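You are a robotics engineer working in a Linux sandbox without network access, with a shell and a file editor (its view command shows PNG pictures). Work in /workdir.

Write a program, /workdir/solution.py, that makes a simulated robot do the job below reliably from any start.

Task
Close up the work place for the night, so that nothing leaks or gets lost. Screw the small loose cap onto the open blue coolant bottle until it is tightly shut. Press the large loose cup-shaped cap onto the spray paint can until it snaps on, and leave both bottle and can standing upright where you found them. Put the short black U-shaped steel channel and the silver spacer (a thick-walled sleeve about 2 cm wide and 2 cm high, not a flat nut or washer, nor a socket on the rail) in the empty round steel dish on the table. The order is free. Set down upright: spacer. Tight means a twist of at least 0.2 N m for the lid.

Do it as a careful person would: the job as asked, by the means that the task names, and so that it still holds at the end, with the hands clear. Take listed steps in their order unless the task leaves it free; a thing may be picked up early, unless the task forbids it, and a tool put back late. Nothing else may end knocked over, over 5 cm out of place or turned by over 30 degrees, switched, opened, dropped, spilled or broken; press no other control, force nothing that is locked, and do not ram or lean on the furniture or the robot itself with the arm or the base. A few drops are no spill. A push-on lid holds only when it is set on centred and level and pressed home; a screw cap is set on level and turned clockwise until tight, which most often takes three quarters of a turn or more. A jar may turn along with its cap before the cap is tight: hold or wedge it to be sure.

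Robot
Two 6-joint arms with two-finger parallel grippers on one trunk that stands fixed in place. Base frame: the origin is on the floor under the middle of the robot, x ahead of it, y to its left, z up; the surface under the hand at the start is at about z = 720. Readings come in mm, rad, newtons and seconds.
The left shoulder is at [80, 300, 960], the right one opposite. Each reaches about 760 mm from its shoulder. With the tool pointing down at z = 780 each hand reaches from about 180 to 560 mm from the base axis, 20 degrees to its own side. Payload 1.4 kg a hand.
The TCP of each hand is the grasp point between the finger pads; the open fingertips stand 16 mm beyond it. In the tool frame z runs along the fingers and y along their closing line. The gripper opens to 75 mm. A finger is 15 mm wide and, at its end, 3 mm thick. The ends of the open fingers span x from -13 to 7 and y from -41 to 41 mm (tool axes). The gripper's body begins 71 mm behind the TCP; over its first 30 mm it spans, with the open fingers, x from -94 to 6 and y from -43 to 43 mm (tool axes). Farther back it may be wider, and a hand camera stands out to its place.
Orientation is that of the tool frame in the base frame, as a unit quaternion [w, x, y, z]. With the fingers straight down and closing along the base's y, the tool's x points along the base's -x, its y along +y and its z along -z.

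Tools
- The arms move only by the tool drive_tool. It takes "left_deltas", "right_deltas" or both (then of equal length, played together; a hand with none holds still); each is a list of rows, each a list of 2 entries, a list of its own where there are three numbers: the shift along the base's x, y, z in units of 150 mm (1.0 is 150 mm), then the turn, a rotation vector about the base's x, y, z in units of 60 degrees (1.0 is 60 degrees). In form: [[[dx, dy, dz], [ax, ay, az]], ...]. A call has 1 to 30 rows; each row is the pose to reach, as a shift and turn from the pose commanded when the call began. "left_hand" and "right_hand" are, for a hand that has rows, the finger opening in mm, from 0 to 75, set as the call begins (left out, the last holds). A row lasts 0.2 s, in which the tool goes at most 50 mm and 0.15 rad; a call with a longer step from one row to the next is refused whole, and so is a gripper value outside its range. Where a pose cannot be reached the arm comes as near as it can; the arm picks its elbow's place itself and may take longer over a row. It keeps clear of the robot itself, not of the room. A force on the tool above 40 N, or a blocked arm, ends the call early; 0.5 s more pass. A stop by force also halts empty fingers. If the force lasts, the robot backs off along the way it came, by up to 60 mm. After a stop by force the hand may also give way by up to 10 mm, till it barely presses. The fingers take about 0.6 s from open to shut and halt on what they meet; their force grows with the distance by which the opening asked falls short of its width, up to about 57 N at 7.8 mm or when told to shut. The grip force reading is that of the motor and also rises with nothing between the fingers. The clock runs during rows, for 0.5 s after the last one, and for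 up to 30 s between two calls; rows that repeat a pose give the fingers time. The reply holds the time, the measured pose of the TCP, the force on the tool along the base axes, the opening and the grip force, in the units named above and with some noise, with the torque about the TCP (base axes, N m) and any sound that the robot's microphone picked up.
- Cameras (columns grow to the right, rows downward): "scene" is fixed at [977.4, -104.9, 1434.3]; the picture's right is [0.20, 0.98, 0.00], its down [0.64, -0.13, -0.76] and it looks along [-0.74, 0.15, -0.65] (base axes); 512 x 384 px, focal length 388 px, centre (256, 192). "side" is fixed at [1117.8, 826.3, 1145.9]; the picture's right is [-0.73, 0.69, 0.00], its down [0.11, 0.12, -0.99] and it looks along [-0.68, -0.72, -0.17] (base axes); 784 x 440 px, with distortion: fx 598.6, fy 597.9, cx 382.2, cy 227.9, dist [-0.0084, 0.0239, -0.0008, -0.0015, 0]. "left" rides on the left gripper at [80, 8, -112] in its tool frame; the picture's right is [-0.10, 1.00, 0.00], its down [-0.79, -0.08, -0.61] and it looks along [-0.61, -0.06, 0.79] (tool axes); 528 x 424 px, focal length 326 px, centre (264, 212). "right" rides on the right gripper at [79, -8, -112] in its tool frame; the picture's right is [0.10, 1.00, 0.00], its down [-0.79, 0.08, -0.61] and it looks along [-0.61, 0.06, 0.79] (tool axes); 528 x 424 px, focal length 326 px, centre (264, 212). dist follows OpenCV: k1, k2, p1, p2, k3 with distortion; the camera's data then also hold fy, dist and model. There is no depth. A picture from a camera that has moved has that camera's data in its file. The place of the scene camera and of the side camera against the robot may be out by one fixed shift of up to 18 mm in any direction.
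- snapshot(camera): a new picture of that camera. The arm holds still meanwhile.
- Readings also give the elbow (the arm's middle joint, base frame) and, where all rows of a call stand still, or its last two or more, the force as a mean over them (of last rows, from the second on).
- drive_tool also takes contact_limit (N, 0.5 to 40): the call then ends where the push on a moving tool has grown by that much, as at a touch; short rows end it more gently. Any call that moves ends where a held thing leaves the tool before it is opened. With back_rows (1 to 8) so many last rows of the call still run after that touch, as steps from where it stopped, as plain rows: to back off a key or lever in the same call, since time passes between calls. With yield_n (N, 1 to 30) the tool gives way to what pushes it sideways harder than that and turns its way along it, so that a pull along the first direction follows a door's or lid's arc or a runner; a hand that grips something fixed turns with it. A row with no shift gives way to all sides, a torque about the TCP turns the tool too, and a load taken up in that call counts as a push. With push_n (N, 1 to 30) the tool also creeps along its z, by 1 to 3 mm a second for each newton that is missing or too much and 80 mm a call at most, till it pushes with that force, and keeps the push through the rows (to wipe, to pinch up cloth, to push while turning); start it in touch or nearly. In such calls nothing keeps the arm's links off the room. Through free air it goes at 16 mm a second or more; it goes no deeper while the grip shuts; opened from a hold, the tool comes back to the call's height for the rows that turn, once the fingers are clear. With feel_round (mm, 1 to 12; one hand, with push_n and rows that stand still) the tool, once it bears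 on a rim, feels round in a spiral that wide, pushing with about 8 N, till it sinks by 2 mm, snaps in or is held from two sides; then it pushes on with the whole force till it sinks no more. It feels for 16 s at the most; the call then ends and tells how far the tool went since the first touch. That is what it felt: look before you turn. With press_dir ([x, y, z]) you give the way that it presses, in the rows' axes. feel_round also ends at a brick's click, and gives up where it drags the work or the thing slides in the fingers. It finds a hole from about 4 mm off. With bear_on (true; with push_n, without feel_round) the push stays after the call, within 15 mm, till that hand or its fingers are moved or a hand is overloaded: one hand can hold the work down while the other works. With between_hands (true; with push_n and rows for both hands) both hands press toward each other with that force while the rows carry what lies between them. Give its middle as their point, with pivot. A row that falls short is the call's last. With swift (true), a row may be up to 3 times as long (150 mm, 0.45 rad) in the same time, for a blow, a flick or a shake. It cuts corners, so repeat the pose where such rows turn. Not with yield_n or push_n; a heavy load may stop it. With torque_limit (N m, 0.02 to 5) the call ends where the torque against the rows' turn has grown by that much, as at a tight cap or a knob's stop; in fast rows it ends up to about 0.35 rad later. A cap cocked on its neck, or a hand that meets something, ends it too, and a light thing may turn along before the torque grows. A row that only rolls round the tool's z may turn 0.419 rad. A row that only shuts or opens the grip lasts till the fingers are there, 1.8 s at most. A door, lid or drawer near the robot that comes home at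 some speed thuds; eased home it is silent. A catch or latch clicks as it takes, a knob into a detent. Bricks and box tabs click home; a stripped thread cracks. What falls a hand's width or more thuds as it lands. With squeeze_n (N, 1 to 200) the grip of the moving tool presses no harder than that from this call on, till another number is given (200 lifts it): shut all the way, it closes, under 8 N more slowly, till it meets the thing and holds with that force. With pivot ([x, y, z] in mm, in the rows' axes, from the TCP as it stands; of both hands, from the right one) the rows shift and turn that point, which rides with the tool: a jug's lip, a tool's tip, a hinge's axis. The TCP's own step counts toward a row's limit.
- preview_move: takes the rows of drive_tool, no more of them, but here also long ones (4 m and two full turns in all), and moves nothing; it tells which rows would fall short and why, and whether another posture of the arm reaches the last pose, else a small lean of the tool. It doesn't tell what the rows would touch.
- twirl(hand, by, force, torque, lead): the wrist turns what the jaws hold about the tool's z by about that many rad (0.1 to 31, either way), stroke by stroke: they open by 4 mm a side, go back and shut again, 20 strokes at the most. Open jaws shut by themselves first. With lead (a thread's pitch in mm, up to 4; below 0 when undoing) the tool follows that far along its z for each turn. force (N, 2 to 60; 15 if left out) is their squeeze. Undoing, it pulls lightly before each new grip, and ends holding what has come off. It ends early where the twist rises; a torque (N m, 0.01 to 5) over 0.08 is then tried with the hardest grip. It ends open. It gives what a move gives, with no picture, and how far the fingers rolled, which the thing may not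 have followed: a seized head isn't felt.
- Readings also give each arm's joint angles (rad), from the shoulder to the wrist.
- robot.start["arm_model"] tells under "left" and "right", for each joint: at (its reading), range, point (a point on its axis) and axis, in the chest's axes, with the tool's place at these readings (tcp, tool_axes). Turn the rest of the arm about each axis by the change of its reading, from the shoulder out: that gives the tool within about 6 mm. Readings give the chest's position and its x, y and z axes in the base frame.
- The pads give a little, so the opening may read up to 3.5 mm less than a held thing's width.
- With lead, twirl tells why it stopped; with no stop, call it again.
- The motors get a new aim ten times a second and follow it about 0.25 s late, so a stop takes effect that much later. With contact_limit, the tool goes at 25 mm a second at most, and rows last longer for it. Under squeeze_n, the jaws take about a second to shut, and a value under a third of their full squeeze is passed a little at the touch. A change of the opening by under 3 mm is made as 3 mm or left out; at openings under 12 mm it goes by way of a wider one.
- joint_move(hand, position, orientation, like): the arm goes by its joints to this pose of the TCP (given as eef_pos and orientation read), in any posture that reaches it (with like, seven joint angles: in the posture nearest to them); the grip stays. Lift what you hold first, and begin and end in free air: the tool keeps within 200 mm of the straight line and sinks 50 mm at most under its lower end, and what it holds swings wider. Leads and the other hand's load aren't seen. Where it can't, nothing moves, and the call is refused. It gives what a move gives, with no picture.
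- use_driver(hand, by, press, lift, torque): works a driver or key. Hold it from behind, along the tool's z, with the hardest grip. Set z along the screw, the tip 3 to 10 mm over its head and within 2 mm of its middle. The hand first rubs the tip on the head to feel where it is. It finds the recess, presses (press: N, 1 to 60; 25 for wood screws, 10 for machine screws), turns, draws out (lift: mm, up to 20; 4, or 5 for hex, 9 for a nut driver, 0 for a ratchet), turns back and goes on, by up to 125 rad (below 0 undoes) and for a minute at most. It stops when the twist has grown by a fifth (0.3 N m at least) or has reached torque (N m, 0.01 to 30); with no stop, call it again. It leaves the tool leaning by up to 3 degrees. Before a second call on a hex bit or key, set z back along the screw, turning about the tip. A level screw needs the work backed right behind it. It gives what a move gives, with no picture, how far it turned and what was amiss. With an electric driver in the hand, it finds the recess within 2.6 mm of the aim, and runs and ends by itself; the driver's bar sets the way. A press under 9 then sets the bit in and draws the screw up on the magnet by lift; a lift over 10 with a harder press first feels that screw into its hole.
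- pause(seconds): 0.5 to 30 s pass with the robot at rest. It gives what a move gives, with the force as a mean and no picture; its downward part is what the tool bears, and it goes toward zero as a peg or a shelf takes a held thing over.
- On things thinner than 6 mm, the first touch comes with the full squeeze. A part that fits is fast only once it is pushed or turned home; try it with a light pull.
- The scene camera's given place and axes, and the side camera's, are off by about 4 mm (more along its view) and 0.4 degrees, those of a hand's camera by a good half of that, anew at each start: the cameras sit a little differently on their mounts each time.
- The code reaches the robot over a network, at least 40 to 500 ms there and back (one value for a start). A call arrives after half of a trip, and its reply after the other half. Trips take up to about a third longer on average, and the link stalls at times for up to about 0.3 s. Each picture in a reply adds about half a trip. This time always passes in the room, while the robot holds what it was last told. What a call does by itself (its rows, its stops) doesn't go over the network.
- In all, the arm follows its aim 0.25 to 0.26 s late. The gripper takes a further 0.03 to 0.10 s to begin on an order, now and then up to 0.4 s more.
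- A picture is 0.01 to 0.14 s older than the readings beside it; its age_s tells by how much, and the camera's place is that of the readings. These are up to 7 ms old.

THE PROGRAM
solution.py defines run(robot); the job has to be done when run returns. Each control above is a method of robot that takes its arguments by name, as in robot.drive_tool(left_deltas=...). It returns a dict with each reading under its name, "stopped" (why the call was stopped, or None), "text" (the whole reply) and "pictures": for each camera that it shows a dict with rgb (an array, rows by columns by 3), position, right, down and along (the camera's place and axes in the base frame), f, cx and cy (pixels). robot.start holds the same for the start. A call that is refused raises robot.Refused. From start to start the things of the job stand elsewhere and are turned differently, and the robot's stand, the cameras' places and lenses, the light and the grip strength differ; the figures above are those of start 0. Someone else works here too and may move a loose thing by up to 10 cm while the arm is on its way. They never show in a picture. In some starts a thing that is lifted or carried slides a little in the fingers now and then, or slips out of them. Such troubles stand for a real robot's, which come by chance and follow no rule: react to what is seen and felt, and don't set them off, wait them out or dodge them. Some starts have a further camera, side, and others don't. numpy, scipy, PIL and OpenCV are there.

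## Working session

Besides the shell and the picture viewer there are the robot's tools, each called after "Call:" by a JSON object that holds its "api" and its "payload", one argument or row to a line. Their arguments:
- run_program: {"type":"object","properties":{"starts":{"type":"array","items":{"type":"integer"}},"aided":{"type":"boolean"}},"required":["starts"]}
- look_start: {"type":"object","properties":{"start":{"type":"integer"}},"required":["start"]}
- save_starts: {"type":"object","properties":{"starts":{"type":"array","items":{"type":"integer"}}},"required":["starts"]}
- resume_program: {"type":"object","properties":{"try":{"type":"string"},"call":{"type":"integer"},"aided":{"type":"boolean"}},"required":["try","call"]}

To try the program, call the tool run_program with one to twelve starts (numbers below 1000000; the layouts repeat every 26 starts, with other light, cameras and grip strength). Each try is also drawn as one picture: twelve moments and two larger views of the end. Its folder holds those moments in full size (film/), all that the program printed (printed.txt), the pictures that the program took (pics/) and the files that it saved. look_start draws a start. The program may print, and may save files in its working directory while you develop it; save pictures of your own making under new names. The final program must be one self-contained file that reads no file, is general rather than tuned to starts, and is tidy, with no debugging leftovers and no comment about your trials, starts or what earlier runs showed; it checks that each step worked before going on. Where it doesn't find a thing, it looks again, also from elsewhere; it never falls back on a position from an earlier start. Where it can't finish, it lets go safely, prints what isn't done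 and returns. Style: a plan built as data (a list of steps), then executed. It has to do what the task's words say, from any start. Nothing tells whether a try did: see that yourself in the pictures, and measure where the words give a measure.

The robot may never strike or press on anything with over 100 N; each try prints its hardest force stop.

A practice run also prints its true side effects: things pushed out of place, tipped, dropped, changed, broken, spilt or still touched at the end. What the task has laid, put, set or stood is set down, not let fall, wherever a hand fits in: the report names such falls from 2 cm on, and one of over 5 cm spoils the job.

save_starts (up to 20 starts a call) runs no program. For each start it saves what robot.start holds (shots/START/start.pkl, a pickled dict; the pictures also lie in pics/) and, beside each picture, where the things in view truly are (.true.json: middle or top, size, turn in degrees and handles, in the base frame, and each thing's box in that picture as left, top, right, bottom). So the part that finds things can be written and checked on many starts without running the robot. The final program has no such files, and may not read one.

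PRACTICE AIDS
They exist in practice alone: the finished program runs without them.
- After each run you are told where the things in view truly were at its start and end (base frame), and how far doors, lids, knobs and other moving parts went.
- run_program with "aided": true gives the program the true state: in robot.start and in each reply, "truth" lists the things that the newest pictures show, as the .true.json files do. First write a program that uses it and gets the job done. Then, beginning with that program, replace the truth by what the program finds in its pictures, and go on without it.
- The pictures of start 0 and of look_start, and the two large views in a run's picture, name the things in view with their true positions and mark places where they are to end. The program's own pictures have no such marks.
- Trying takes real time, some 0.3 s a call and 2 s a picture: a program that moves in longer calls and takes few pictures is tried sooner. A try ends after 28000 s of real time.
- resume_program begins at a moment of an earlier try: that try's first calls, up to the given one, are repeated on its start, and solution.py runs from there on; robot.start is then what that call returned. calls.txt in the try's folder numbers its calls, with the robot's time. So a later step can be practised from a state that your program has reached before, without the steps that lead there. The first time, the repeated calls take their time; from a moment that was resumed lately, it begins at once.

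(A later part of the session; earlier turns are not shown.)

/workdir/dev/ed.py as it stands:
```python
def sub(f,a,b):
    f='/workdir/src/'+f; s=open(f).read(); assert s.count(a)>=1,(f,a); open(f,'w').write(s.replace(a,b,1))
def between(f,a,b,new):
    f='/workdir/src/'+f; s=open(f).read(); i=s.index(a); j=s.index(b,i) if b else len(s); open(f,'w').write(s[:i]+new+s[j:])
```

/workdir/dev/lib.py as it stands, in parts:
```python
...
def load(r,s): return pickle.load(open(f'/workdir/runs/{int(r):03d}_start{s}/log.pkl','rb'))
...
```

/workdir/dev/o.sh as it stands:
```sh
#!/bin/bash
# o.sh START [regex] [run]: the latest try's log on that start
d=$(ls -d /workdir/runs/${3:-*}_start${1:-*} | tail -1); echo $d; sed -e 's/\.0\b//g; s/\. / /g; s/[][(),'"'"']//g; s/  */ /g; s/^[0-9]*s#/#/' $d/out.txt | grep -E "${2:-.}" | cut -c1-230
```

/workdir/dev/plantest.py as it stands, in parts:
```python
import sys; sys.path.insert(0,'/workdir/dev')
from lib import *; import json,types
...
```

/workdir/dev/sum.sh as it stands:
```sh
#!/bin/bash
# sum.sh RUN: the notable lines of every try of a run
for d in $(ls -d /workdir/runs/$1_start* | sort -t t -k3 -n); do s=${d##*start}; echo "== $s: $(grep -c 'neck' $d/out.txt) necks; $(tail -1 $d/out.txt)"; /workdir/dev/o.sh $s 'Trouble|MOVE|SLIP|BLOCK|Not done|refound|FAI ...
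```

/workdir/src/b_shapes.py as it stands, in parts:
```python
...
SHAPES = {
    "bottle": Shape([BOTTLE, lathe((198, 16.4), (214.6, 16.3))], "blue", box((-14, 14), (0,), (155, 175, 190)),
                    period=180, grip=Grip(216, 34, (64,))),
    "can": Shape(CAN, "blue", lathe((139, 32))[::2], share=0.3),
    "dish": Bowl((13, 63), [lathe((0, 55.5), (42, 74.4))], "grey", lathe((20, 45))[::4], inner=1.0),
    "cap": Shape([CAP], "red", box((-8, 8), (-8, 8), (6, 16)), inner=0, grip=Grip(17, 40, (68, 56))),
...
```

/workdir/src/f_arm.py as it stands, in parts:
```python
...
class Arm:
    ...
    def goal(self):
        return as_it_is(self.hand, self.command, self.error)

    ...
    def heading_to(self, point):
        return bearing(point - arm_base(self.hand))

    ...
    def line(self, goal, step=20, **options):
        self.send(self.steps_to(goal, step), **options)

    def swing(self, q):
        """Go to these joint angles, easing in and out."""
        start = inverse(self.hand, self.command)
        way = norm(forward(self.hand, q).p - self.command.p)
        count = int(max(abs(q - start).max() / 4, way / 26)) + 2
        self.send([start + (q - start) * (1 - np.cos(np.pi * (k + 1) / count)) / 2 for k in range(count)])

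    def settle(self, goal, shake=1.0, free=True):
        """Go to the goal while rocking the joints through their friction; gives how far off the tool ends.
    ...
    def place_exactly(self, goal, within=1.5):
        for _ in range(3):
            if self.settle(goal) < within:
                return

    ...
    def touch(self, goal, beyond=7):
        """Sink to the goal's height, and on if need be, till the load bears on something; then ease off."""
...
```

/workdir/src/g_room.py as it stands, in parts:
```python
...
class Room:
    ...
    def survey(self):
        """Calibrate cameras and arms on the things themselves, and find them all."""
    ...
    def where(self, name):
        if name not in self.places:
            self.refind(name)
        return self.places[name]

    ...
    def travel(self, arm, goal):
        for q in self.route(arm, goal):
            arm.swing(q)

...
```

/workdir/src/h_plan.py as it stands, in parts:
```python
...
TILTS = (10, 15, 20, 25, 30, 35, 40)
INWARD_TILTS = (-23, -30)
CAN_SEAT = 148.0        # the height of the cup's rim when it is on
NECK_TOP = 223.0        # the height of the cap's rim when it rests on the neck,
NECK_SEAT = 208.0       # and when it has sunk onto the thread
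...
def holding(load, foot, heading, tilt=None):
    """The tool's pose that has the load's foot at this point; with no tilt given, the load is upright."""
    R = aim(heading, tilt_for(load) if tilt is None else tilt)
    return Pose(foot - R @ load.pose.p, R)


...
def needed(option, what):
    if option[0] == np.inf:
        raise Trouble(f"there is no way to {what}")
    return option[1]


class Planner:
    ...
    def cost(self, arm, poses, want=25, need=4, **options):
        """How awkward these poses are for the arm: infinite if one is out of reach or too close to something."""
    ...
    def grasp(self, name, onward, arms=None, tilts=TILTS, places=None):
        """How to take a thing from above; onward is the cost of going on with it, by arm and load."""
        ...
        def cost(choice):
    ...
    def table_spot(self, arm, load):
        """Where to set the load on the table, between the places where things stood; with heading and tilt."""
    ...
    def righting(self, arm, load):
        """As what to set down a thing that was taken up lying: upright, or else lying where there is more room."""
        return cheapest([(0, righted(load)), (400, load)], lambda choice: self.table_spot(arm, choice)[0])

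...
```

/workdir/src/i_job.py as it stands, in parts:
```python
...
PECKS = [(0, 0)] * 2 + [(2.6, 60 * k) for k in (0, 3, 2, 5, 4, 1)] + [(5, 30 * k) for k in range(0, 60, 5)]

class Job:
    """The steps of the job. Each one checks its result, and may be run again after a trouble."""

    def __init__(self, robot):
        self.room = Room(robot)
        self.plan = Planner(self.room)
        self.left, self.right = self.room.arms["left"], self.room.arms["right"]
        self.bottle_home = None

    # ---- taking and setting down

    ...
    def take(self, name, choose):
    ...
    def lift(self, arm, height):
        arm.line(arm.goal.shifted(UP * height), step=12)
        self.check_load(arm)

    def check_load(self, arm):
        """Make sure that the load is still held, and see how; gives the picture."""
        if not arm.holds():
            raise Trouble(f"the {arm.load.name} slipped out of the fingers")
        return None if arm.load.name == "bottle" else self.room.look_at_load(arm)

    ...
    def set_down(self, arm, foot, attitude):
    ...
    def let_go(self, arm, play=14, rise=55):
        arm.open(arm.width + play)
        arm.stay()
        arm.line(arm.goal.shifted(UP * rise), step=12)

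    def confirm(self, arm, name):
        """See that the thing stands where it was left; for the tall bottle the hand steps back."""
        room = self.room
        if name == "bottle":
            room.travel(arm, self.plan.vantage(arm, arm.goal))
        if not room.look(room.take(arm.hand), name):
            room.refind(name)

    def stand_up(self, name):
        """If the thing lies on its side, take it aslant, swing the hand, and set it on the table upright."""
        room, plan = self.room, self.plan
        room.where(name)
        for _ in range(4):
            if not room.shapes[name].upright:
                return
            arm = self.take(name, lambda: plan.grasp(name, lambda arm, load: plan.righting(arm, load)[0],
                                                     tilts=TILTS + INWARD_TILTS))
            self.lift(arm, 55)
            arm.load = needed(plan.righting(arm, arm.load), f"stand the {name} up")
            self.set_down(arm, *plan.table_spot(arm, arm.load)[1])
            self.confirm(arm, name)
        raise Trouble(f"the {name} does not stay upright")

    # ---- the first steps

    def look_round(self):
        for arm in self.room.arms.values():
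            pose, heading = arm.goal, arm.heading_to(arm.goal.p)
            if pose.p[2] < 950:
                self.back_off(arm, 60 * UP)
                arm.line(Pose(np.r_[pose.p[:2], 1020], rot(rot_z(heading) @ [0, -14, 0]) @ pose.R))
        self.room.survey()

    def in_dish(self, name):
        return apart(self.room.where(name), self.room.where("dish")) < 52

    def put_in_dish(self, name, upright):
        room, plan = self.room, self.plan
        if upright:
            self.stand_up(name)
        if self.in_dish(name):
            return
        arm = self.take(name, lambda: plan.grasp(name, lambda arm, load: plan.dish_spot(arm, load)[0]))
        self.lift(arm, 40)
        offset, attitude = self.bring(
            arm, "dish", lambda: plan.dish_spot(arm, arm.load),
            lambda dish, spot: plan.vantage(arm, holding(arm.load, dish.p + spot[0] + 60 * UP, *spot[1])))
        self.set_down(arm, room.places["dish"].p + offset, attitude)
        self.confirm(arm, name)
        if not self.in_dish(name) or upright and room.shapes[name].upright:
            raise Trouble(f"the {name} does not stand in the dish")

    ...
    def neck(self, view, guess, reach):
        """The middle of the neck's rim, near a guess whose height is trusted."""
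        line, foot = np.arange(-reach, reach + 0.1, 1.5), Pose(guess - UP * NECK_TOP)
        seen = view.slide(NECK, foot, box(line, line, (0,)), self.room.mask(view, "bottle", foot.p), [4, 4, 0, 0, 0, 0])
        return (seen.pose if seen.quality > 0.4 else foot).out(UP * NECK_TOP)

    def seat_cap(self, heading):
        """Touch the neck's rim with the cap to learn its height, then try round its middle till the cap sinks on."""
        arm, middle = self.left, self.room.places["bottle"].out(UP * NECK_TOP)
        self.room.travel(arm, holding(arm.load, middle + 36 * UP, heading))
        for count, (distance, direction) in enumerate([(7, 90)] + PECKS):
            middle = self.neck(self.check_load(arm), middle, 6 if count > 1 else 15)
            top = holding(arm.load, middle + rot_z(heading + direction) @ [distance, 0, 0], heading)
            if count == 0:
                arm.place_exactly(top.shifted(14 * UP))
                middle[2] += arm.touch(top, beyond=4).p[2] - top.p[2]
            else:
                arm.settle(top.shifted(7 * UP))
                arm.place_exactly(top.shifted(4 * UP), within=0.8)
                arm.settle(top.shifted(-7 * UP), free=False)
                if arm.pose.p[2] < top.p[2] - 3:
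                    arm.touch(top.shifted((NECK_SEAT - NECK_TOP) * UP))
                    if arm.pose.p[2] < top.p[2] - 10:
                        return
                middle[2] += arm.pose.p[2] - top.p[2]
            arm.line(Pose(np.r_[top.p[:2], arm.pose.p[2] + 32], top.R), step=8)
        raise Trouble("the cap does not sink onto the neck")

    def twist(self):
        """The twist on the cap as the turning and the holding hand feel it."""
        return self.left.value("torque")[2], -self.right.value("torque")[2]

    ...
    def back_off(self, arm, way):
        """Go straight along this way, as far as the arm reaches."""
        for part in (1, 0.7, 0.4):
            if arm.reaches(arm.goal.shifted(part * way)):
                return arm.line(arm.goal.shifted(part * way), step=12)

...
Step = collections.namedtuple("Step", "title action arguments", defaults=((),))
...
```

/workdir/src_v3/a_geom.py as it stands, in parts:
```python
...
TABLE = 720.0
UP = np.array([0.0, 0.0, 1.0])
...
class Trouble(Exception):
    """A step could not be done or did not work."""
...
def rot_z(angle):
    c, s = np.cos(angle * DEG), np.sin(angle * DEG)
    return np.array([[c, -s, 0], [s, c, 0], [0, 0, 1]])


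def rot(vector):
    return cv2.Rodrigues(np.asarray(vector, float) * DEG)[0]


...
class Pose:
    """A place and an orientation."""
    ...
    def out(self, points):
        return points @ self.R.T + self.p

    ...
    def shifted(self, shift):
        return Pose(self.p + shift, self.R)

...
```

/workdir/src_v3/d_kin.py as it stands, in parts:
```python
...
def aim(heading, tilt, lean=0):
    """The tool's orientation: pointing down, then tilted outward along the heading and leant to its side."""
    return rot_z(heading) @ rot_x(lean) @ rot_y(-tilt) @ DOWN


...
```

```bash
cd /workdir; cat > /tmp/e1.py <<'EOF'
import sys; sys.path.insert(0,'/workdir/dev')
from ed import *
sub('f_arm.py','''        """Go to these joint angles, easing in and out."""''','''        """Go to these joint angles, easing in and out, and gently with a load."""''')
sub('f_arm.py',"way / 26)) + 2","way / (10 if self.load else 26))) + 2")
between('i_job.py',"PECKS = ","\n\nclass Job",'''PECKS = [rot_z(137.5 * k) @ [0.75 * k ** 0.5, 0, 0] + [1.2, 0, 0] for k in range(28)]     # a spiral round the likeliest aim
''')
between('i_job.py',"    def seat_cap(","    def twist(",'''    def seat_cap(self, heading):
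        """Touch the neck's rim with the cap to learn its height, then try round its middle till the cap sinks on."""
        arm, middle = self.left, self.room.places["bottle"].out(UP * NECK_TOP)
        self.room.travel(arm, holding(arm.load, middle + 36 * UP, heading))
        middle = self.neck(self.check_load(arm), middle, 15)
        top = holding(arm.load, middle + rot_z(heading) @ [0, 7, 0], heading)
        arm.place_exactly(top.shifted(14 * UP))
        arm.touch(top, beyond=4)
        for count, offset in enumerate(PECKS):
            middle[2] += arm.pose.p[2] - top.p[2]
            arm.line(Pose(np.r_[top.p[:2], arm.pose.p[2] + 32], top.R), step=8)
            middle += (self.neck(self.check_load(arm), middle, 6 if count else 15) - middle) / min(count + 1, 3)
            top = holding(arm.load, middle + rot_z(heading) @ offset, heading)
            arm.settle(top.shifted(7 * UP))
            arm.place_exactly(top.shifted(4 * UP), within=0.8)
            arm.settle(top.shifted(-7 * UP), free=False)
            if arm.pose.p[2] < top.p[2] - 2:
                arm.touch(top.shifted((NECK_SEAT - NECK_TOP) * UP))
                if arm.pose.p[2] < top.p[2] - 10:
                    return
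                top = top.shifted((arm.pose.p[2] - top.p[2]) * UP)
        raise Trouble("the cap does not sink onto the neck")

''')
between('i_job.py',"    def look_round(","    def in_dish(",'''    def look_round(self):
        for arm in self.room.arms.values():
            pose, heading = arm.goal, arm.heading_to(arm.goal.p)
            if pose.p[2] < 990:
                self.back_off(arm, 60 * UP)
                raised = [Pose(np.r_[pose.p[:2], 1020], rot(rot_z(heading) @ [0, -tilt, 0]) @ pose.R) for tilt in (14, 22, 30)]
                arm.line(next(filter(arm.reaches, raised), raised[-1]))
        self.room.survey()

''')
between('i_job.py',"    def stand_up(","    # ---- the first steps",'''    def stand_up(self, name, insist=True):
        """If the thing lies on its side, take it aslant, swing the hand, and set it on the table upright."""
        room, plan = self.room, self.plan
        choose = functools.partial(plan.grasp, name, lambda arm, load: plan.righting(arm, load)[0],
                                   tilts=TILTS + INWARD_TILTS)
        room.where(name)
        for _ in range(4):
            if not room.shapes[name].upright or not insist and choose()[0] > DETOUR:
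                return
            arm = self.take(name, choose)
            self.lift(arm, 55)
            arm.load = needed(plan.righting(arm, arm.load), f"stand the {name} up")
            self.set_down(arm, *plan.table_spot(arm, arm.load)[1])
            self.confirm(arm, name)
        raise Trouble(f"the {name} does not stay upright")

''')
sub('i_job.py',"""        if upright:
            self.stand_up(name)
        if self.in_dish(name):""","""        if upright or not self.in_dish(name):
            self.stand_up(name, insist=upright)
        if self.in_dish(name):""")
sub('h_plan.py',"(400, load)]","(DETOUR, load)]")
sub('h_plan.py',"INWARD_TILTS = (-23, -30)\n","INWARD_TILTS = (-23, -30)\nDETOUR = 400            # the cost of having to take a thing once more\n")
EOF
python /tmp/e1.py; cat > exp/lie.py <<'EOF'

def topple(job,name):
    room,plan=job.room,job.plan
    arm=job.take(name,lambda: plan.grasp(name,lambda a,l:0,tilts=(40,)))
    job.lift(arm,55)
    rng=np.random.default_rng(int(abs(arm.pose.p[0])*10))
    foot=room.places[name].p.copy(); foot[2]=TABLE; c=arm.load.pose.out(UP*SHAPES[name].height/2)
    def P(h,f): R=aim(h,-33); return Pose(f+UP*(20 if name=="spacer" else 27)-R@c,R)
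    ops=[(arm.heading_to(foot)+t,foot+[dx,dy,0]) for dx,dy in ((10,0),(0,30),(0,-30),(-30,0),(20,60),(20,-60)) for t in rng.permutation(np.arange(-90,91,15))]
    h,f=next((h,f) for h,f in ops if plan.cost(arm,[P(h,f),P(h,f).shifted(50*UP)],width=arm.width+14,need=-4,ignore=("table",name))<np.inf)
    room.travel(arm,P(h,f).shifted(50*UP)); arm.settle(P(h,f)); job.let_go(arm); del room.places[name]
PLAN=[PLAN[0],Step("topple",topple,("channel",)),PLAN[1]]+PLAN[4:]
EOF
dev/ex.sh lie
```

```text
(no output)
```

Call:
{"api": "run_program", "payload": {
  "starts": [25,21,23,4,17],
  "aided": true
}}

```text
start 25: the program ran to its end; ended at 583 s after 212 calls; force stops 0; side effects: none; picture: runs/035_start25/film.png
truly, at the start (base frame, mm): coolant bottle middle [426.0, 202.0, 831.0], turned -120.0 degrees; spray can middle [447.0, -296.0, 809.0], turned 13.0 degrees; steel channel middle [432.0, -11.0, 733.0], turned 98.0 degrees; dish top [611.0, 13.0, 734.0], turned -114.0 degrees; steel spacer middle [454.0, -74.0, 730.0], turned -86.0 degrees; lid middle [570.0, -220.0, 746.0], turned -90.0 degrees; lid middle [590.0, 200.0, 731.0], turned -90.0 degrees; washer middle [650.0, 290.0, 721.0], turned -90.0 degrees; washer middle [650.0, 350.0, 721.0], turned -90.0 degrees; washer middle [658.0, 320.0, 721.0], turned -90.0 degrees; cross screwdriver middle [665.0, -400.0, 735.0], turned -86.0 degrees; nut middle [657.0, 454.0, 724.0], turned -40.0 degrees; nut middle [651.0, 482.0, 724.0], turned -65.0 degrees; flat screwdriver middle [715.0, -420.0, 735.0], turned -83.0 degrees; nut middle [645.0, 510.0, 724.0], turned -90.0 degrees; steel parts dish middle [611.0, 13.0, 741.0], turned -114.0 degrees
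truly, at the end (base frame, mm): coolant bottle middle [427.0, 202.0, 832.0], turned -118.0 degrees; spray can middle [447.0, -296.0, 809.0], turned 13.0 degrees; steel channel middle [633.0, 21.0, 747.0], turned -60.0 degrees; dish top [611.0, 13.0, 734.0], turned -114.0 degrees; steel spacer middle [453.0, -74.0, 730.0], turned -86.0 degrees; lid middle [427.0, 202.0, 936.0], turned -9.0 degrees; lid middle [570.0, -220.0, 746.0], turned -90.0 degrees
truly, parts that move: pliers handle turns from 0 (shut) to 28 (open) degrees: 0 at the start, 0 to 0 on the way, 0 at the end

start 21: the program ran to its end; ended at 580 s after 256 calls; force stops 0; side effects: none; picture: runs/035_start21/film.png
truly, at the start (base frame, mm): coolant bottle middle [488.0, 273.0, 831.0], turned 104.0 degrees; spray can middle [480.0, -309.0, 809.0], turned 174.0 degrees; steel channel middle [534.0, -144.0, 733.0], turned 86.0 degrees; dish top [561.0, 34.0, 734.0], turned 1.0 degrees; steel spacer middle [395.0, -50.0, 730.0], turned 120.0 degrees; lid middle [570.0, -220.0, 746.0], turned -90.0 degrees; cross screwdriver middle [665.0, -400.0, 735.0], turned -86.0 degrees; lid middle [590.0, 200.0, 731.0], turned -90.0 degrees; flat screwdriver middle [715.0, -420.0, 735.0], turned -83.0 degrees; washer middle [650.0, 290.0, 721.0], turned -90.0 degrees; washer middle [650.0, 350.0, 721.0], turned -90.0 degrees; washer middle [658.0, 320.0, 721.0], turned -90.0 degrees; steel parts dish middle [561.0, 34.0, 741.0], turned 1.0 degrees; nut middle [657.0, 454.0, 724.0], turned -40.0 degrees; nut middle [651.0, 482.0, 724.0], turned -65.0 degrees; insulating tape middle [675.0, -585.0, 729.0], turned -90.0 degrees
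truly, at the end (base frame, mm): coolant bottle middle [484.0, 271.0, 831.0], turned 106.0 degrees; spray can middle [480.0, -309.0, 809.0], turned 174.0 degrees; steel channel middle [576.0, 48.0, 747.0], turned 123.0 degrees; dish top [561.0, 34.0, 734.0], turned 1.0 degrees; steel spacer middle [395.0, -50.0, 730.0], turned 120.0 degrees; lid middle [484.0, 271.0, 935.0], turned 62.0 degrees; lid middle [570.0, -220.0, 746.0], turned -90.0 degrees
truly, parts that move: pliers handle turns from 0 (shut) to 28 (open) degrees: 0 at the start, 0 to 0 on the way, 0 at the end

start 23: the program ran to its end; ended at 76 s after 31 calls; force stops 0; side effects: channel offcut is still touched; picture: runs/035_start23/film.png
truly, at the start (base frame, mm): coolant bottle middle [409.0, 241.0, 831.0], turned 179.0 degrees; spray can middle [420.0, -309.0, 809.0], turned 98.0 degrees; steel channel middle [396.0, -88.0, 733.0], turned 56.0 degrees; dish top [606.0, -41.0, 734.0], turned 3.0 degrees; steel spacer middle [479.0, -11.0, 730.0], turned -39.0 degrees; washer middle [650.0, 300.0, 721.0], turned -90.0 degrees; washer middle [658.0, 270.0, 721.0], turned -90.0 degrees; lid middle [590.0, 150.0, 731.0], turned -90.0 degrees; washer middle [650.0, 240.0, 721.0], turned -90.0 degrees; nut middle [657.0, 404.0, 724.0], turned -40.0 degrees; nut middle [651.0, 432.0, 724.0], turned -65.0 degrees; nut middle [645.0, 460.0, 724.0], turned -90.0 degrees; lid middle [570.0, -270.0, 746.0], turned -90.0 degrees; socket middle [662.0, 536.0, 742.0], turned -90.0 degrees; hex key middle [780.0, 380.0, 722.0], turned -140.0 degrees; socket middle [662.0, 569.0, 742.0], turned -90.0 degrees
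truly, at the end (base frame, mm): coolant bottle middle [409.0, 241.0, 831.0], turned 179.0 degrees; spray can middle [420.0, -309.0, 809.0], turned 98.0 degrees; steel channel middle [412.0, -166.0, 772.0], turned 56.0 degrees; dish top [606.0, -41.0, 734.0], turned 3.0 degrees; steel spacer middle [479.0, -11.0, 730.0], turned -39.0 degrees; lid middle [570.0, -270.0, 746.0], turned -90.0 degrees; steel parts dish middle [606.0, -41.0, 741.0], turned 3.0 degrees; lid middle [590.0, 150.0, 731.0], turned -90.0 degrees; cross screwdriver middle [665.0, -450.0, 735.0], turned -86.0 degrees; flat screwdriver middle [715.0, -470.0, 735.0], turned -83.0 degrees; long tube offcut middle [817.0, 5.0, 728.0], turned -90.0 degrees; sponge middle [800.0, -380.0, 736.0]

start 4: the program ran to its end; ended at 73 s after 32 calls; force stops 0; side effects: channel offcut is still touched; picture: runs/035_start4/film.png
truly, at the start (base frame, mm): coolant bottle middle [460.0, 258.0, 831.0], turned 70.0 degrees; spray can middle [407.0, -211.0, 809.0], turned -79.0 degrees; steel channel middle [375.0, -77.0, 733.0], turned 57.0 degrees; dish top [543.0, -35.0, 734.0], turned 120.0 degrees; steel spacer middle [483.0, 145.0, 730.0], turned 60.0 degrees; lid middle [520.0, -220.0, 746.0], turned -90.0 degrees; cross screwdriver middle [615.0, -400.0, 735.0], turned -86.0 degrees; lid middle [540.0, 200.0, 731.0], turned -90.0 degrees; flat screwdriver middle [665.0, -420.0, 735.0], turned -83.0 degrees; washer middle [600.0, 290.0, 721.0], turned -90.0 degrees; steel parts dish middle [543.0, -35.0, 741.0], turned 120.0 degrees; washer middle [600.0, 350.0, 721.0], turned -90.0 degrees; washer middle [608.0, 320.0, 721.0], turned -90.0 degrees; nut middle [607.0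, 454.0, 724.0], turned -40.0 degrees; nut middle [601.0, 482.0, 724.0], turned -65.0 degrees; sponge middle [750.0, -330.0, 736.0]
truly, at the end (base frame, mm): coolant bottle middle [460.0, 258.0, 831.0], turned 70.0 degrees; spray can middle [407.0, -211.0, 809.0], turned -79.0 degrees; steel channel middle [430.0, -76.0, 773.0], turned 59.0 degrees; dish top [543.0, -35.0, 734.0], turned 120.0 degrees; steel spacer middle [483.0, 145.0, 730.0], turned 60.0 degrees; steel parts dish middle [543.0, -35.0, 741.0], turned 120.0 degrees; lid middle [520.0, -220.0, 746.0], turned -90.0 degrees; lid middle [540.0, 200.0, 731.0], turned -90.0 degrees; long tube offcut middle [767.0, 55.0, 728.0], turned -90.0 degrees; cross screwdriver middle [615.0, -400.0, 735.0], turned -86.0 degrees; washer middle [600.0, 290.0, 721.0], turned -90.0 degrees; pliers handle middle [825.0, -6.0, 732.0], turned to 0.0 degrees (shut 0.0, open 28.0); flat screwdriver middle [665.0, -420.0, 735.0], turned -83.0 degrees; sponge middle [750.0, -330.0, 736.0]; grease tin middle [831.0, -196.0, 781.0], turned -90.0 degrees; tin lid middle [831.0, -196.0, 838.0], turned -90.0 degrees
truly, parts that move: pliers handle turns from 0 (shut) to 28 (open) degrees: 0 at the start, 0 to 0 on the way, 0 at the end

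start 17: the program ran to its end; ended at 459 s after 212 calls; force stops 0; side effects: none; picture: runs/035_start17/film.png
truly, at the start (base frame, mm): coolant bottle middle [460.0, 249.0, 831.0], turned -137.0 degrees; spray can middle [445.0, -255.0, 809.0], turned -59.0 degrees; steel channel middle [399.0, -23.0, 733.0], turned 63.0 degrees; dish top [585.0, -66.0, 734.0], turned -116.0 degrees; steel spacer middle [521.0, 120.0, 730.0], turned 164.0 degrees; lid middle [570.0, -220.0, 746.0], turned -90.0 degrees; cross screwdriver middle [665.0, -400.0, 735.0], turned -86.0 degrees; lid middle [590.0, 200.0, 731.0], turned -90.0 degrees; steel parts dish middle [585.0, -66.0, 741.0], turned -116.0 degrees; flat screwdriver middle [715.0, -420.0, 735.0], turned -83.0 degrees; washer middle [650.0, 290.0, 721.0], turned -90.0 degrees; washer middle [650.0, 350.0, 721.0], turned -90.0 degrees; washer middle [658.0, 320.0, 721.0], turned -90.0 degrees; insulating tape middle [675.0, -585.0, 729.0], turned -90.0 degrees; sponge middle [800.0, -330.0, 736.0]
truly, at the end (base frame, mm): coolant bottle middle [461.0, 248.0, 831.0], turned -137.0 degrees; spray can middle [445.0, -255.0, 809.0], turned -59.0 degrees; steel channel middle [600.0, -75.0, 747.0], turned 55.0 degrees; dish top [585.0, -66.0, 734.0], turned -116.0 degrees; steel spacer middle [521.0, 120.0, 730.0], turned 164.0 degrees; lid middle [461.0, 248.0, 935.0], turned -27.0 degrees; lid middle [570.0, -220.0, 746.0], turned -90.0 degrees
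truly, parts that move: pliers handle turns from 0 (shut) to 28 (open) degrees: 0 at the start, 0 to 0 on the way, 0 at the end
```

```bash
cd /workdir; dev/sum.sh 035 5; for s in 25 21 17; do dev/o.sh $s 'let go chan|at chan' 035 | tail -n +2 | cut -c1-110; done
```

```text
== 4: 0 necks; 73s#32 end; cpu 28
 File "solution.py" line 1775 in run
 File "solution.py" line 1675 in run
 File "solution.py" line 1664 in attempt
 File "solution.py" line 1691 in topple
== 17: 2 necks; 458s#212 end; cpu 133
#53 refound channel 419.9 -13.9 720 137 2 T422 -13 720 y137 t90
== 21: 3 necks; 580s#256 end; cpu 139
#53 refound channel 526.6 -165.2 720 -163 2 T 530 -160 720 y-163 t90
#104 spot 485.9 272.7 720 73 MOVE
== 23: 0 necks; 76s#31 end; cpu 27
 File "solution.py" line 1775 in run
 File "solution.py" line 1675 in run
 File "solution.py" line 1664 in attempt
 File "solution.py" line 1691 in topple
== 25: 2 necks; 581s#212 end; cpu 144
#54 refound channel 455.5 -7.1 720 37 2 T457 -13 720 y37 t90
#26 at channel right h8 t40 l0 o72 2.1 2.2 2.2 T432 -11 720 y98 t0
#36 let go channelT457 -13 720 y37 t90
#63 at channel right h127 t40 l0 o72 -0.4 -0.4 -3.3 T457 -13 720 y37 t90
#76 let go channelT435 -49 720 y-147 t0
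#85 at channel right h-57 t30 l0 o72 -1.6 -0.1 0.4 T435 -49 720 y-147 t0
#100 let go channelT633 21 734 y-60 t0
#25 at channel right h-3 t40 l0 o72 -1.6 -0.9 -1.1 T 534 -144 720 y86 t0
#35 let go channelT 530 -160 720 y-163 t90
#59 at channel right h-59 t35 l0 o72 1.1 0.5 1.9 T 530 -160 720 y-163 t90
#72 let go channelT 509 -176 720 y7 t0
#83 at channel right h-69 t40 l0 o72 -0.8 -0.4 -0.9 T 509 -176 720 y7 t0
#98 let go channelT576 48 734 y123 t0
#25 at channel left h-26 t40 l0 o72 1.1 -1 1 T399 -23 720 y63 t0
#35 let go channelT422 -13 720 y137 t90
#60 at channel left h-133 t35 l0 o72 -0.9 0.3 0.7 T422 -13 720 y137 t90
#73 let go channelT418 -16 720 y139 t0
#82 at channel left h48 t35 l0 o72 -1.4 0.6 -0.5 T418 -16 720 y139 t0
#97 let go channelT600 -75 734 y55 t0
```

```bash
cd /workdir; ls; wc -l src/*.py; cat dev/mk.sh; cat dev/ex.sh
```

```text
dev
exp
pics
runs
shots
solution.py
src
src_v3
start0
v
   99 src/a_geom.py
  157 src/b_shapes.py
  180 src/c_vision.py
   70 src/d_kin.py
   56 src/e_calib.py
  200 src/f_arm.py
  279 src/g_room.py
  248 src/h_plan.py
  392 src/i_job.py
   85 src/z_debug.py
 1766 total
#!/bin/bash
cd /workdir; if [ "$1" = final ]; then cat src/[a-y]_*.py > solution.py; else cat src/[a-z]_*.py > solution.py; fi; python -c "import ast;ast.parse(open('solution.py').read())"
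#!/bin/bash
# build an experiment: the sources, then exp/$1.py defining run, then the debug wrapper
cd /workdir; cat src/[a-y]_*.py exp/$1.py src/z_debug.py > solution.py; python -c "import ast;ast.parse(open('solution.py').read())"
```

```bash
cd /workdir; cat src/i_job.py
```

```text
# ---------------------------------------------------------------- the job

TIGHT = 0.55            # N m as read, of which up to 0.2 may be the wrist's friction
PECKS = [rot_z(137.5 * k) @ [0.75 * k ** 0.5, 0, 0] + [1.2, 0, 0] for k in range(28)]     # a spiral round the likeliest aim


class Job:
    """The steps of the job. Each one checks its result, and may be run again after a trouble."""

    def __init__(self, robot):
        self.room = Room(robot)
        self.plan = Planner(self.room)
        self.left, self.right = self.room.arms["left"], self.room.arms["right"]
        self.bottle_home = None

    # ---- taking and setting down

    def approach(self, name, choose):
        """Bring the open fingers round a thing, looking on the way; choose plans the grasp."""
        room, nudge = self.room, np.zeros(3)
        for _ in range(6):
            planned, shape = room.where(name), room.shapes[name]
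            grasp = needed(choose(), f"take the {name} and go on with it")
            self.plan.tried[name].append(grasp)
            arm, above = grasp.arm, (max(shape.height - shape.grip.height, 7) + 20) * UP
            room.park(room.other(arm))
            arm.open(grasp.opening)
            room.travel(arm, grasp.pose(planned).shifted(above + 28 * UP))
            if not self.still_there(arm, name, planned):
                continue
            arm.place_exactly(grasp.pose(room.places[name]).shifted(above + nudge), within=2)
            if not self.still_there(arm, name, planned):
                continue
            goal = grasp.pose(room.places[name]).shifted(nudge)
            if arm.enter(goal):
                return grasp
            nudge = ((goal.p - arm.pose.p) / 2).clip(-3, 3) * [1, 1, 0]
            arm.line(goal.shifted(above + 15 * UP), step=10)
        raise Trouble(f"the {name} could not be approached")

    def still_there(self, arm, name, planned, view=None, **options):
        """Look at a thing from the hand; False if it turns out to be somewhere else than was planned."""
        room = self.room
        if not room.look(view or room.take(arm.hand), name, **options):
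            room.refind(name)
            return False
        grip, place = room.shapes[name].grip, room.places[name]
        return apart(place, planned) < 22 and not (grip and grip.skews and abs(wrap(place.yaw - planned.yaw, 180)) > 12)

    def take(self, name, choose):
        room = self.room
        grasp = self.approach(name, choose)
        arm, grip, place = grasp.arm, grasp.grip, room.places[name]
        arm.shut(grip.squeeze)
        if not -6 < arm.width - grip.width < 7:
            del room.places[name]
            raise Trouble(f"the grip on the {name} is {arm.width:.0f} mm wide")
        tool = arm.pose.turned(rot(rot_z(grasp.heading) @ [-grasp.lean, 0, 0]), arm.pose.out(PINCH))
        if grip.skews:
            place = Pose(place.p, rot_z(place.yaw + wrap(bearing(tool.R[:, 1]) - place.yaw, 180)))
        seat = tool.inverse() @ place
        seat.p[1] -= seat.out(UP * grip.height)[1]
        arm.load = Load(name, room.shapes[name], seat)
        return arm

    def lift(self, arm, height):
        arm.line(arm.goal.shifted(UP * height), step=12)
        self.check_load(arm)

    def check_load(self, arm):
        """Make sure that the load is still held, and see how; gives the picture."""
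        if not arm.holds():
            raise Trouble(f"the {arm.load.name} slipped out of the fingers")
        return None if arm.load.name == "bottle" else self.room.look_at_load(arm)

    def bring(self, arm, target, choose, pose_for, **options):
        """Carry the load to where the hand has a thing in view, following that thing if it has been moved."""
        for _ in range(4):
            planned = self.room.where(target)
            choice = needed(choose(), f"bring the {arm.load.name} to the {target}")
            self.room.travel(arm, pose_for(planned, choice))
            if self.still_there(arm, target, planned, self.check_load(arm), **options):
                return choice
        raise Trouble(f"the {target} could not be approached")

    def set_down(self, arm, foot, attitude):
        room, load = self.room, arm.load
        room.travel(arm, holding(load, foot + 55 * UP, *attitude))
        arm.settle(holding(load, foot + 20 * UP, *attitude))
        self.check_load(arm)
        arm.touch(holding(load, foot, *attitude), beyond=4)
        room.places[load.name], room.shapes[load.name] = standing(arm.pose @ load.pose, foot[2]), load.shape
        self.let_go(arm, rise=60)

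    def let_go(self, arm, play=14, rise=55):
        arm.open(arm.width + play)
        arm.stay()
        arm.line(arm.goal.shifted(UP * rise), step=12)

    def confirm(self, arm, name):
        """See that the thing stands where it was left; for the tall bottle the hand steps back."""
        room = self.room
        if name == "bottle":
            room.travel(arm, self.plan.vantage(arm, arm.goal))
        if not room.look(room.take(arm.hand), name):
            room.refind(name)

    def stand_up(self, name, insist=True):
        """If the thing lies on its side, take it aslant, swing the hand, and set it on the table upright."""
        room, plan = self.room, self.plan
        choose = functools.partial(plan.grasp, name, lambda arm, load: plan.righting(arm, load)[0],
                                   tilts=TILTS + INWARD_TILTS)
        room.where(name)
        for _ in range(4):
            if not room.shapes[name].upright or not insist and choose()[0] > DETOUR:
                return
            arm = self.take(name, choose)
            self.lift(arm, 55)
            arm.load = needed(plan.righting(arm, arm.load), f"stand the {name} up")
            self.set_down(arm, *plan.table_spot(arm, arm.load)[1])
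            self.confirm(arm, name)
        raise Trouble(f"the {name} does not stay upright")

    # ---- the first steps

    def look_round(self):
        for arm in self.room.arms.values():
            pose, heading = arm.goal, arm.heading_to(arm.goal.p)
            if pose.p[2] < 990:
                self.back_off(arm, 60 * UP)
                raised = [Pose(np.r_[pose.p[:2], 1020], rot(rot_z(heading) @ [0, -tilt, 0]) @ pose.R) for tilt in (14, 22, 30)]
                arm.line(next(filter(arm.reaches, raised), raised[-1]))
        self.room.survey()

    def in_dish(self, name):
        return apart(self.room.where(name), self.room.where("dish")) < 52

    def put_in_dish(self, name, upright):
        room, plan = self.room, self.plan
        if upright or not self.in_dish(name):
            self.stand_up(name, insist=upright)
        if self.in_dish(name):
            return
        arm = self.take(name, lambda: plan.grasp(name, lambda arm, load: plan.dish_spot(arm, load)[0]))
        self.lift(arm, 40)
        offset, attitude = self.bring(
            arm, "dish", lambda: plan.dish_spot(arm, arm.load),
            lambda dish, spot: plan.vantage(arm, holding(arm.load, dish.p + spot[0] + 60 * UP, *spot[1])))
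        self.set_down(arm, room.places["dish"].p + offset, attitude)
        self.confirm(arm, name)
        if not self.in_dish(name) or upright and room.shapes[name].upright:
            raise Trouble(f"the {name} does not stand in the dish")

    def cap_can(self):
        room, plan = self.room, self.plan
        self.stand_up("cup")
        arm = self.take("cup", lambda: plan.grasp("cup", lambda arm, load: plan.over_can(arm, load)[0]))
        self.lift(arm, 40)
        heading = self.bring(arm, "can", lambda: plan.over_can(arm, arm.load),
                             lambda can, heading: plan.over_top(arm, can.out(UP * 222), heading), shape=CAN_FROM_ABOVE)
        seat = holding(arm.load, room.places["can"].out(UP * CAN_SEAT), heading)
        arm.line(seat.shifted(60 * UP), step=12)
        arm.place_exactly(seat.shifted(38 * UP))
        room.link.heard = ""
        room.places["cup"] = standing(room.places["can"], room.places["can"].p[2] + CAN_SEAT)
        arm.settle(seat.shifted(-4 * UP), shake=0.5, free=False)
        for force in range(6, 46, 5):
            snapped = "snap" in room.link.heard
            arm.press(Pose(np.r_[seat.p[:2], arm.pose.p[2]], seat.R), force)
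            if snapped or arm.value("wrist_force")[2] > 30:
                break
        arm.press(Pose(np.r_[seat.p[:2], arm.pose.p[2]], seat.R), 0)
        self.let_go(arm)
        if "snap" not in room.link.heard:
            raise Trouble("the cup did not snap on")

    # ---- the bottle

    def carry_bottle(self, end):
        room = self.room
        arm = self.take("bottle", lambda: self.plan.carry(room.where("bottle"), end))
        start = room.places["bottle"]
        self.bottle_home = self.bottle_home or start
        ends = [Pose(np.r_[end.p[:2], start.p[2]], rot_z(end.yaw + half)) for half in (0, 180)]
        end = min(ends, key=lambda end: abs(arm.joints(end @ arm.load.pose.inverse())[5]))
        goal = end @ arm.load.pose.inverse()
        self.lift(arm, 22)
        arm.line(goal.shifted(22 * UP), step=8)
        self.check_load(arm)
        arm.place_exactly(goal.shifted(12 * UP))
        arm.touch(goal)
        room.places["bottle"] = end
        self.let_go(arm, play=24)
        self.confirm(arm, "bottle")

    def ready_bottle(self):
        """Turn or shift the bottle, if the two hands cannot work on it as it stands."""
        room = self.room
        spot = needed(self.plan.working_spot(), "hold the bottle and turn its cap")
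        if spot is not room.places["bottle"]:
            self.carry_bottle(spot)

    def hold_bottle(self, load):
        """Grip the bottle with the right hand, centred as that hand's camera sees it; gives the left hand's heading."""
        room, arm = self.room, self.right
        bottle = room.places["bottle"]
        self.bottle_home = self.bottle_home or bottle
        pose, inward = needed(self.plan.hold(bottle, load), "hold the bottle")
        heading = needed(self.plan.stroke(bottle, load, pose), "turn the cap")
        arm.open()
        room.travel(arm, pose.shifted(-90 * inward))
        arm.settle(pose.shifted(-75 * inward))
        view = room.take("right")
        seen = max((view.fit(SHAPES["bottle"], bottle.shifted(aside * bottle.R[:, 1]), view.open, [4, 10, 4, 3, 0, 0])
                    for aside in range(-20, 21, 4)), key=lambda seen: seen.quality)
        if seen.quality < 0.45:
            del room.places["bottle"]
            raise Trouble("the bottle is not to be seen from its side")
        pose = pose.shifted(bottle.R[:, 1] * bottle.into(seen.pose.out(bottle.into(pose.p)))[1])
        arm.settle(pose.shifted(-65 * inward))
        if not arm.enter(pose):
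            raise Trouble("the fingers do not pass round the bottle")
        arm.shut(22)
        if not 50 < arm.width < 61:
            raise Trouble(f"the grip on the bottle is {arm.width:.0f} mm wide")
        return heading

    def neck(self, view, guess, reach):
        """The middle of the neck's rim, near a guess whose height is trusted."""
        line, foot = np.arange(-reach, reach + 0.1, 1.5), Pose(guess - UP * NECK_TOP)
        seen = view.slide(NECK, foot, box(line, line, (0,)), self.room.mask(view, "bottle", foot.p), [4, 4, 0, 0, 0, 0])
        return (seen.pose if seen.quality > 0.4 else foot).out(UP * NECK_TOP)

    def seat_cap(self, heading):
        """Touch the neck's rim with the cap to learn its height, then try round its middle till the cap sinks on."""
        arm, middle = self.left, self.room.places["bottle"].out(UP * NECK_TOP)
        self.room.travel(arm, holding(arm.load, middle + 36 * UP, heading))
        middle = self.neck(self.check_load(arm), middle, 15)
        top = holding(arm.load, middle + rot_z(heading) @ [0, 7, 0], heading)
        arm.place_exactly(top.shifted(14 * UP))
        arm.touch(top, beyond=4)
        for count, offset in enumerate(PECKS):
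            middle[2] += arm.pose.p[2] - top.p[2]
            arm.line(Pose(np.r_[top.p[:2], arm.pose.p[2] + 32], top.R), step=8)
            middle += (self.neck(self.check_load(arm), middle, 6 if count else 15) - middle) / min(count + 1, 3)
            top = holding(arm.load, middle + rot_z(heading) @ offset, heading)
            arm.settle(top.shifted(7 * UP))
            arm.place_exactly(top.shifted(4 * UP), within=0.8)
            arm.settle(top.shifted(-7 * UP), free=False)
            if arm.pose.p[2] < top.p[2] - 2:
                arm.touch(top.shifted((NECK_SEAT - NECK_TOP) * UP))
                if arm.pose.p[2] < top.p[2] - 10:
                    return
                top = top.shifted((arm.pose.p[2] - top.p[2]) * UP)
        raise Trouble("the cap does not sink onto the neck")

    def twist(self):
        """The twist on the cap as the turning and the holding hand feel it."""
        return self.left.value("torque")[2], -self.right.value("torque")[2]

    def tighten(self, heading):
        """Turn the cap clockwise, stroke by stroke, till both hands feel that it is tight."""
        arm, foot, most = self.left, (self.left.pose @ self.left.load.pose).p, 0
        square = load_for("cap", SHAPES["cap"], tilt_for(arm.load))
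        self.right.shut(45)
        for _ in range(8):
            angle, tight = 0, False
            while angle < STROKE and not tight:
                angle = min(angle + (3 if self.twist()[0] > 0.35 else 5 if most > 0.25 else 10), STROKE)
                arm.line(holding(arm.load, foot - UP * angle / 90, heading - angle))
                most = max(most, self.twist()[0])
                tight = self.twist()[0] > TIGHT and self.twist()[1] > TIGHT / 2
            foot = foot - UP * angle / 90
            arm.line(holding(arm.load, foot, heading - angle + 6 * self.twist()[0]))
            if tight:
                return
            arm.open(68)
            arm.line(holding(square, foot, heading - STROKE / 2))
            arm.line(holding(square, foot, heading))
            arm.settle(holding(square, foot, heading), free=False)
            self.grip_cap(square)
        raise Trouble("the cap turns without getting tight")

    def grip_cap(self, load):
        arm, grip = self.left, load.shape.grip
        arm.shut(grip.squeeze)
        if abs(arm.width + 1.5 - grip.width) > 3:
            raise Trouble(f"the grip on the cap is {arm.width:.0f} mm wide")
        arm.load = load

    def shut_bottle(self):
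        room, plan, arm = self.room, self.plan, self.left
        if room.shapes["bottle"] is CAPPED_BOTTLE:
            load = load_for("cap", SHAPES["cap"], self.approach("bottle", plan.cap_regrasp).tilt)
            heading = self.hold_bottle(load)
            self.grip_cap(load)
        else:
            self.stand_up("cap")
            self.ready_bottle()
            self.take("cap", lambda: plan.cap_grasp(room.where("bottle")))
            self.lift(arm, 40)
            self.bring(arm, "bottle", lambda: plan.hold(room.places["bottle"], arm.load),
                       lambda bottle, _: plan.over_top(arm, bottle.out(UP * (NECK_TOP + 60)), arm.heading_to(bottle.p)))
            heading = self.hold_bottle(arm.load)
            self.seat_cap(heading)
            room.shapes["bottle"] = CAPPED_BOTTLE
            del room.places["cap"]
        self.tighten(heading)
        self.let_go(arm, play=24, rise=65)
        self.withdraw(self.right)
        self.confirm(arm, "bottle")

    def return_bottle(self):
        home = self.bottle_home
        if home:
            bottle = self.room.where("bottle")
            if apart(bottle, home) > 22 or abs(wrap(bottle.yaw - home.yaw, 180)) > 20:
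                self.carry_bottle(home)

    # ---- between the steps

    def back_off(self, arm, way):
        """Go straight along this way, as far as the arm reaches."""
        for part in (1, 0.7, 0.4):
            if arm.reaches(arm.goal.shifted(part * way)):
                return arm.line(arm.goal.shifted(part * way), step=12)

    def withdraw(self, arm):
        """Open the hand, draw it back from what is between the fingers, and park it."""
        pose = arm.goal
        level = pose.R[2, 2] > -0.66
        if pose.p[2] < 990:
            arm.open(OPEN if level else arm.width + 14)
            arm.stay()
            self.back_off(arm, rot_z(bearing(pose.R[:, 2])) @ [-85, 0, 0] if level else 45 * UP)
        arm.load = None
        self.room.park(arm)

    def clear_hands(self):
        """Set down whatever a hand still holds, park both, and see whether things are where they were."""
        room = self.room
        for arm in room.arms.values():
            load = arm.load
            if load and not arm.holds():
                room.places.pop(load.name, None)
            elif load and load.name == "bottle":
                place = standing(arm.pose @ load.pose)
                arm.touch(place @ load.pose.inverse())
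                room.places["bottle"] = place
            elif load and load.name in room.places and room.places[load.name].p[2] < TABLE + CAN_SEAT / 2:
                self.back_off(arm, 45 * UP)
                continue
            self.withdraw(arm)
        for arm in room.arms.values():
            if arm.load:
                self.set_down(arm, *needed(self.plan.table_spot(arm, arm.load), f"set the {arm.load.name} down"))
                room.park(arm)
        room.glance()


Step = collections.namedtuple("Step", "title action arguments", defaults=((),))
PLAN = [
    Step("look round", Job.look_round),
    Step("put the channel in the dish", Job.put_in_dish, ("channel", False)),
    Step("stand the spacer in the dish", Job.put_in_dish, ("spacer", True)),
    Step("press the cup onto the can", Job.cap_can),
    Step("screw the cap onto the bottle", Job.shut_bottle),
    Step("leave the bottle where it was found", Job.return_bottle),
]
ATTEMPTS = 4


def attempt(title, action, *arguments):
    try:
        action(*arguments)
        return True
    except Trouble as trouble:
        print(f"Trouble in trying to {title}: {trouble}.")
        return False


def run(robot):
    job, undone = Job(robot), []
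    for step in PLAN:
        for _ in range(ATTEMPTS):
            done = attempt(step.title, step.action, job, *step.arguments)
            any(attempt("clear the hands", job.clear_hands) for _ in range(3))
            if done:
                break
        else:
            undone.append(step.title)
    print(f"Not done: {'; '.join(undone)}." if undone else "All is done.")
```

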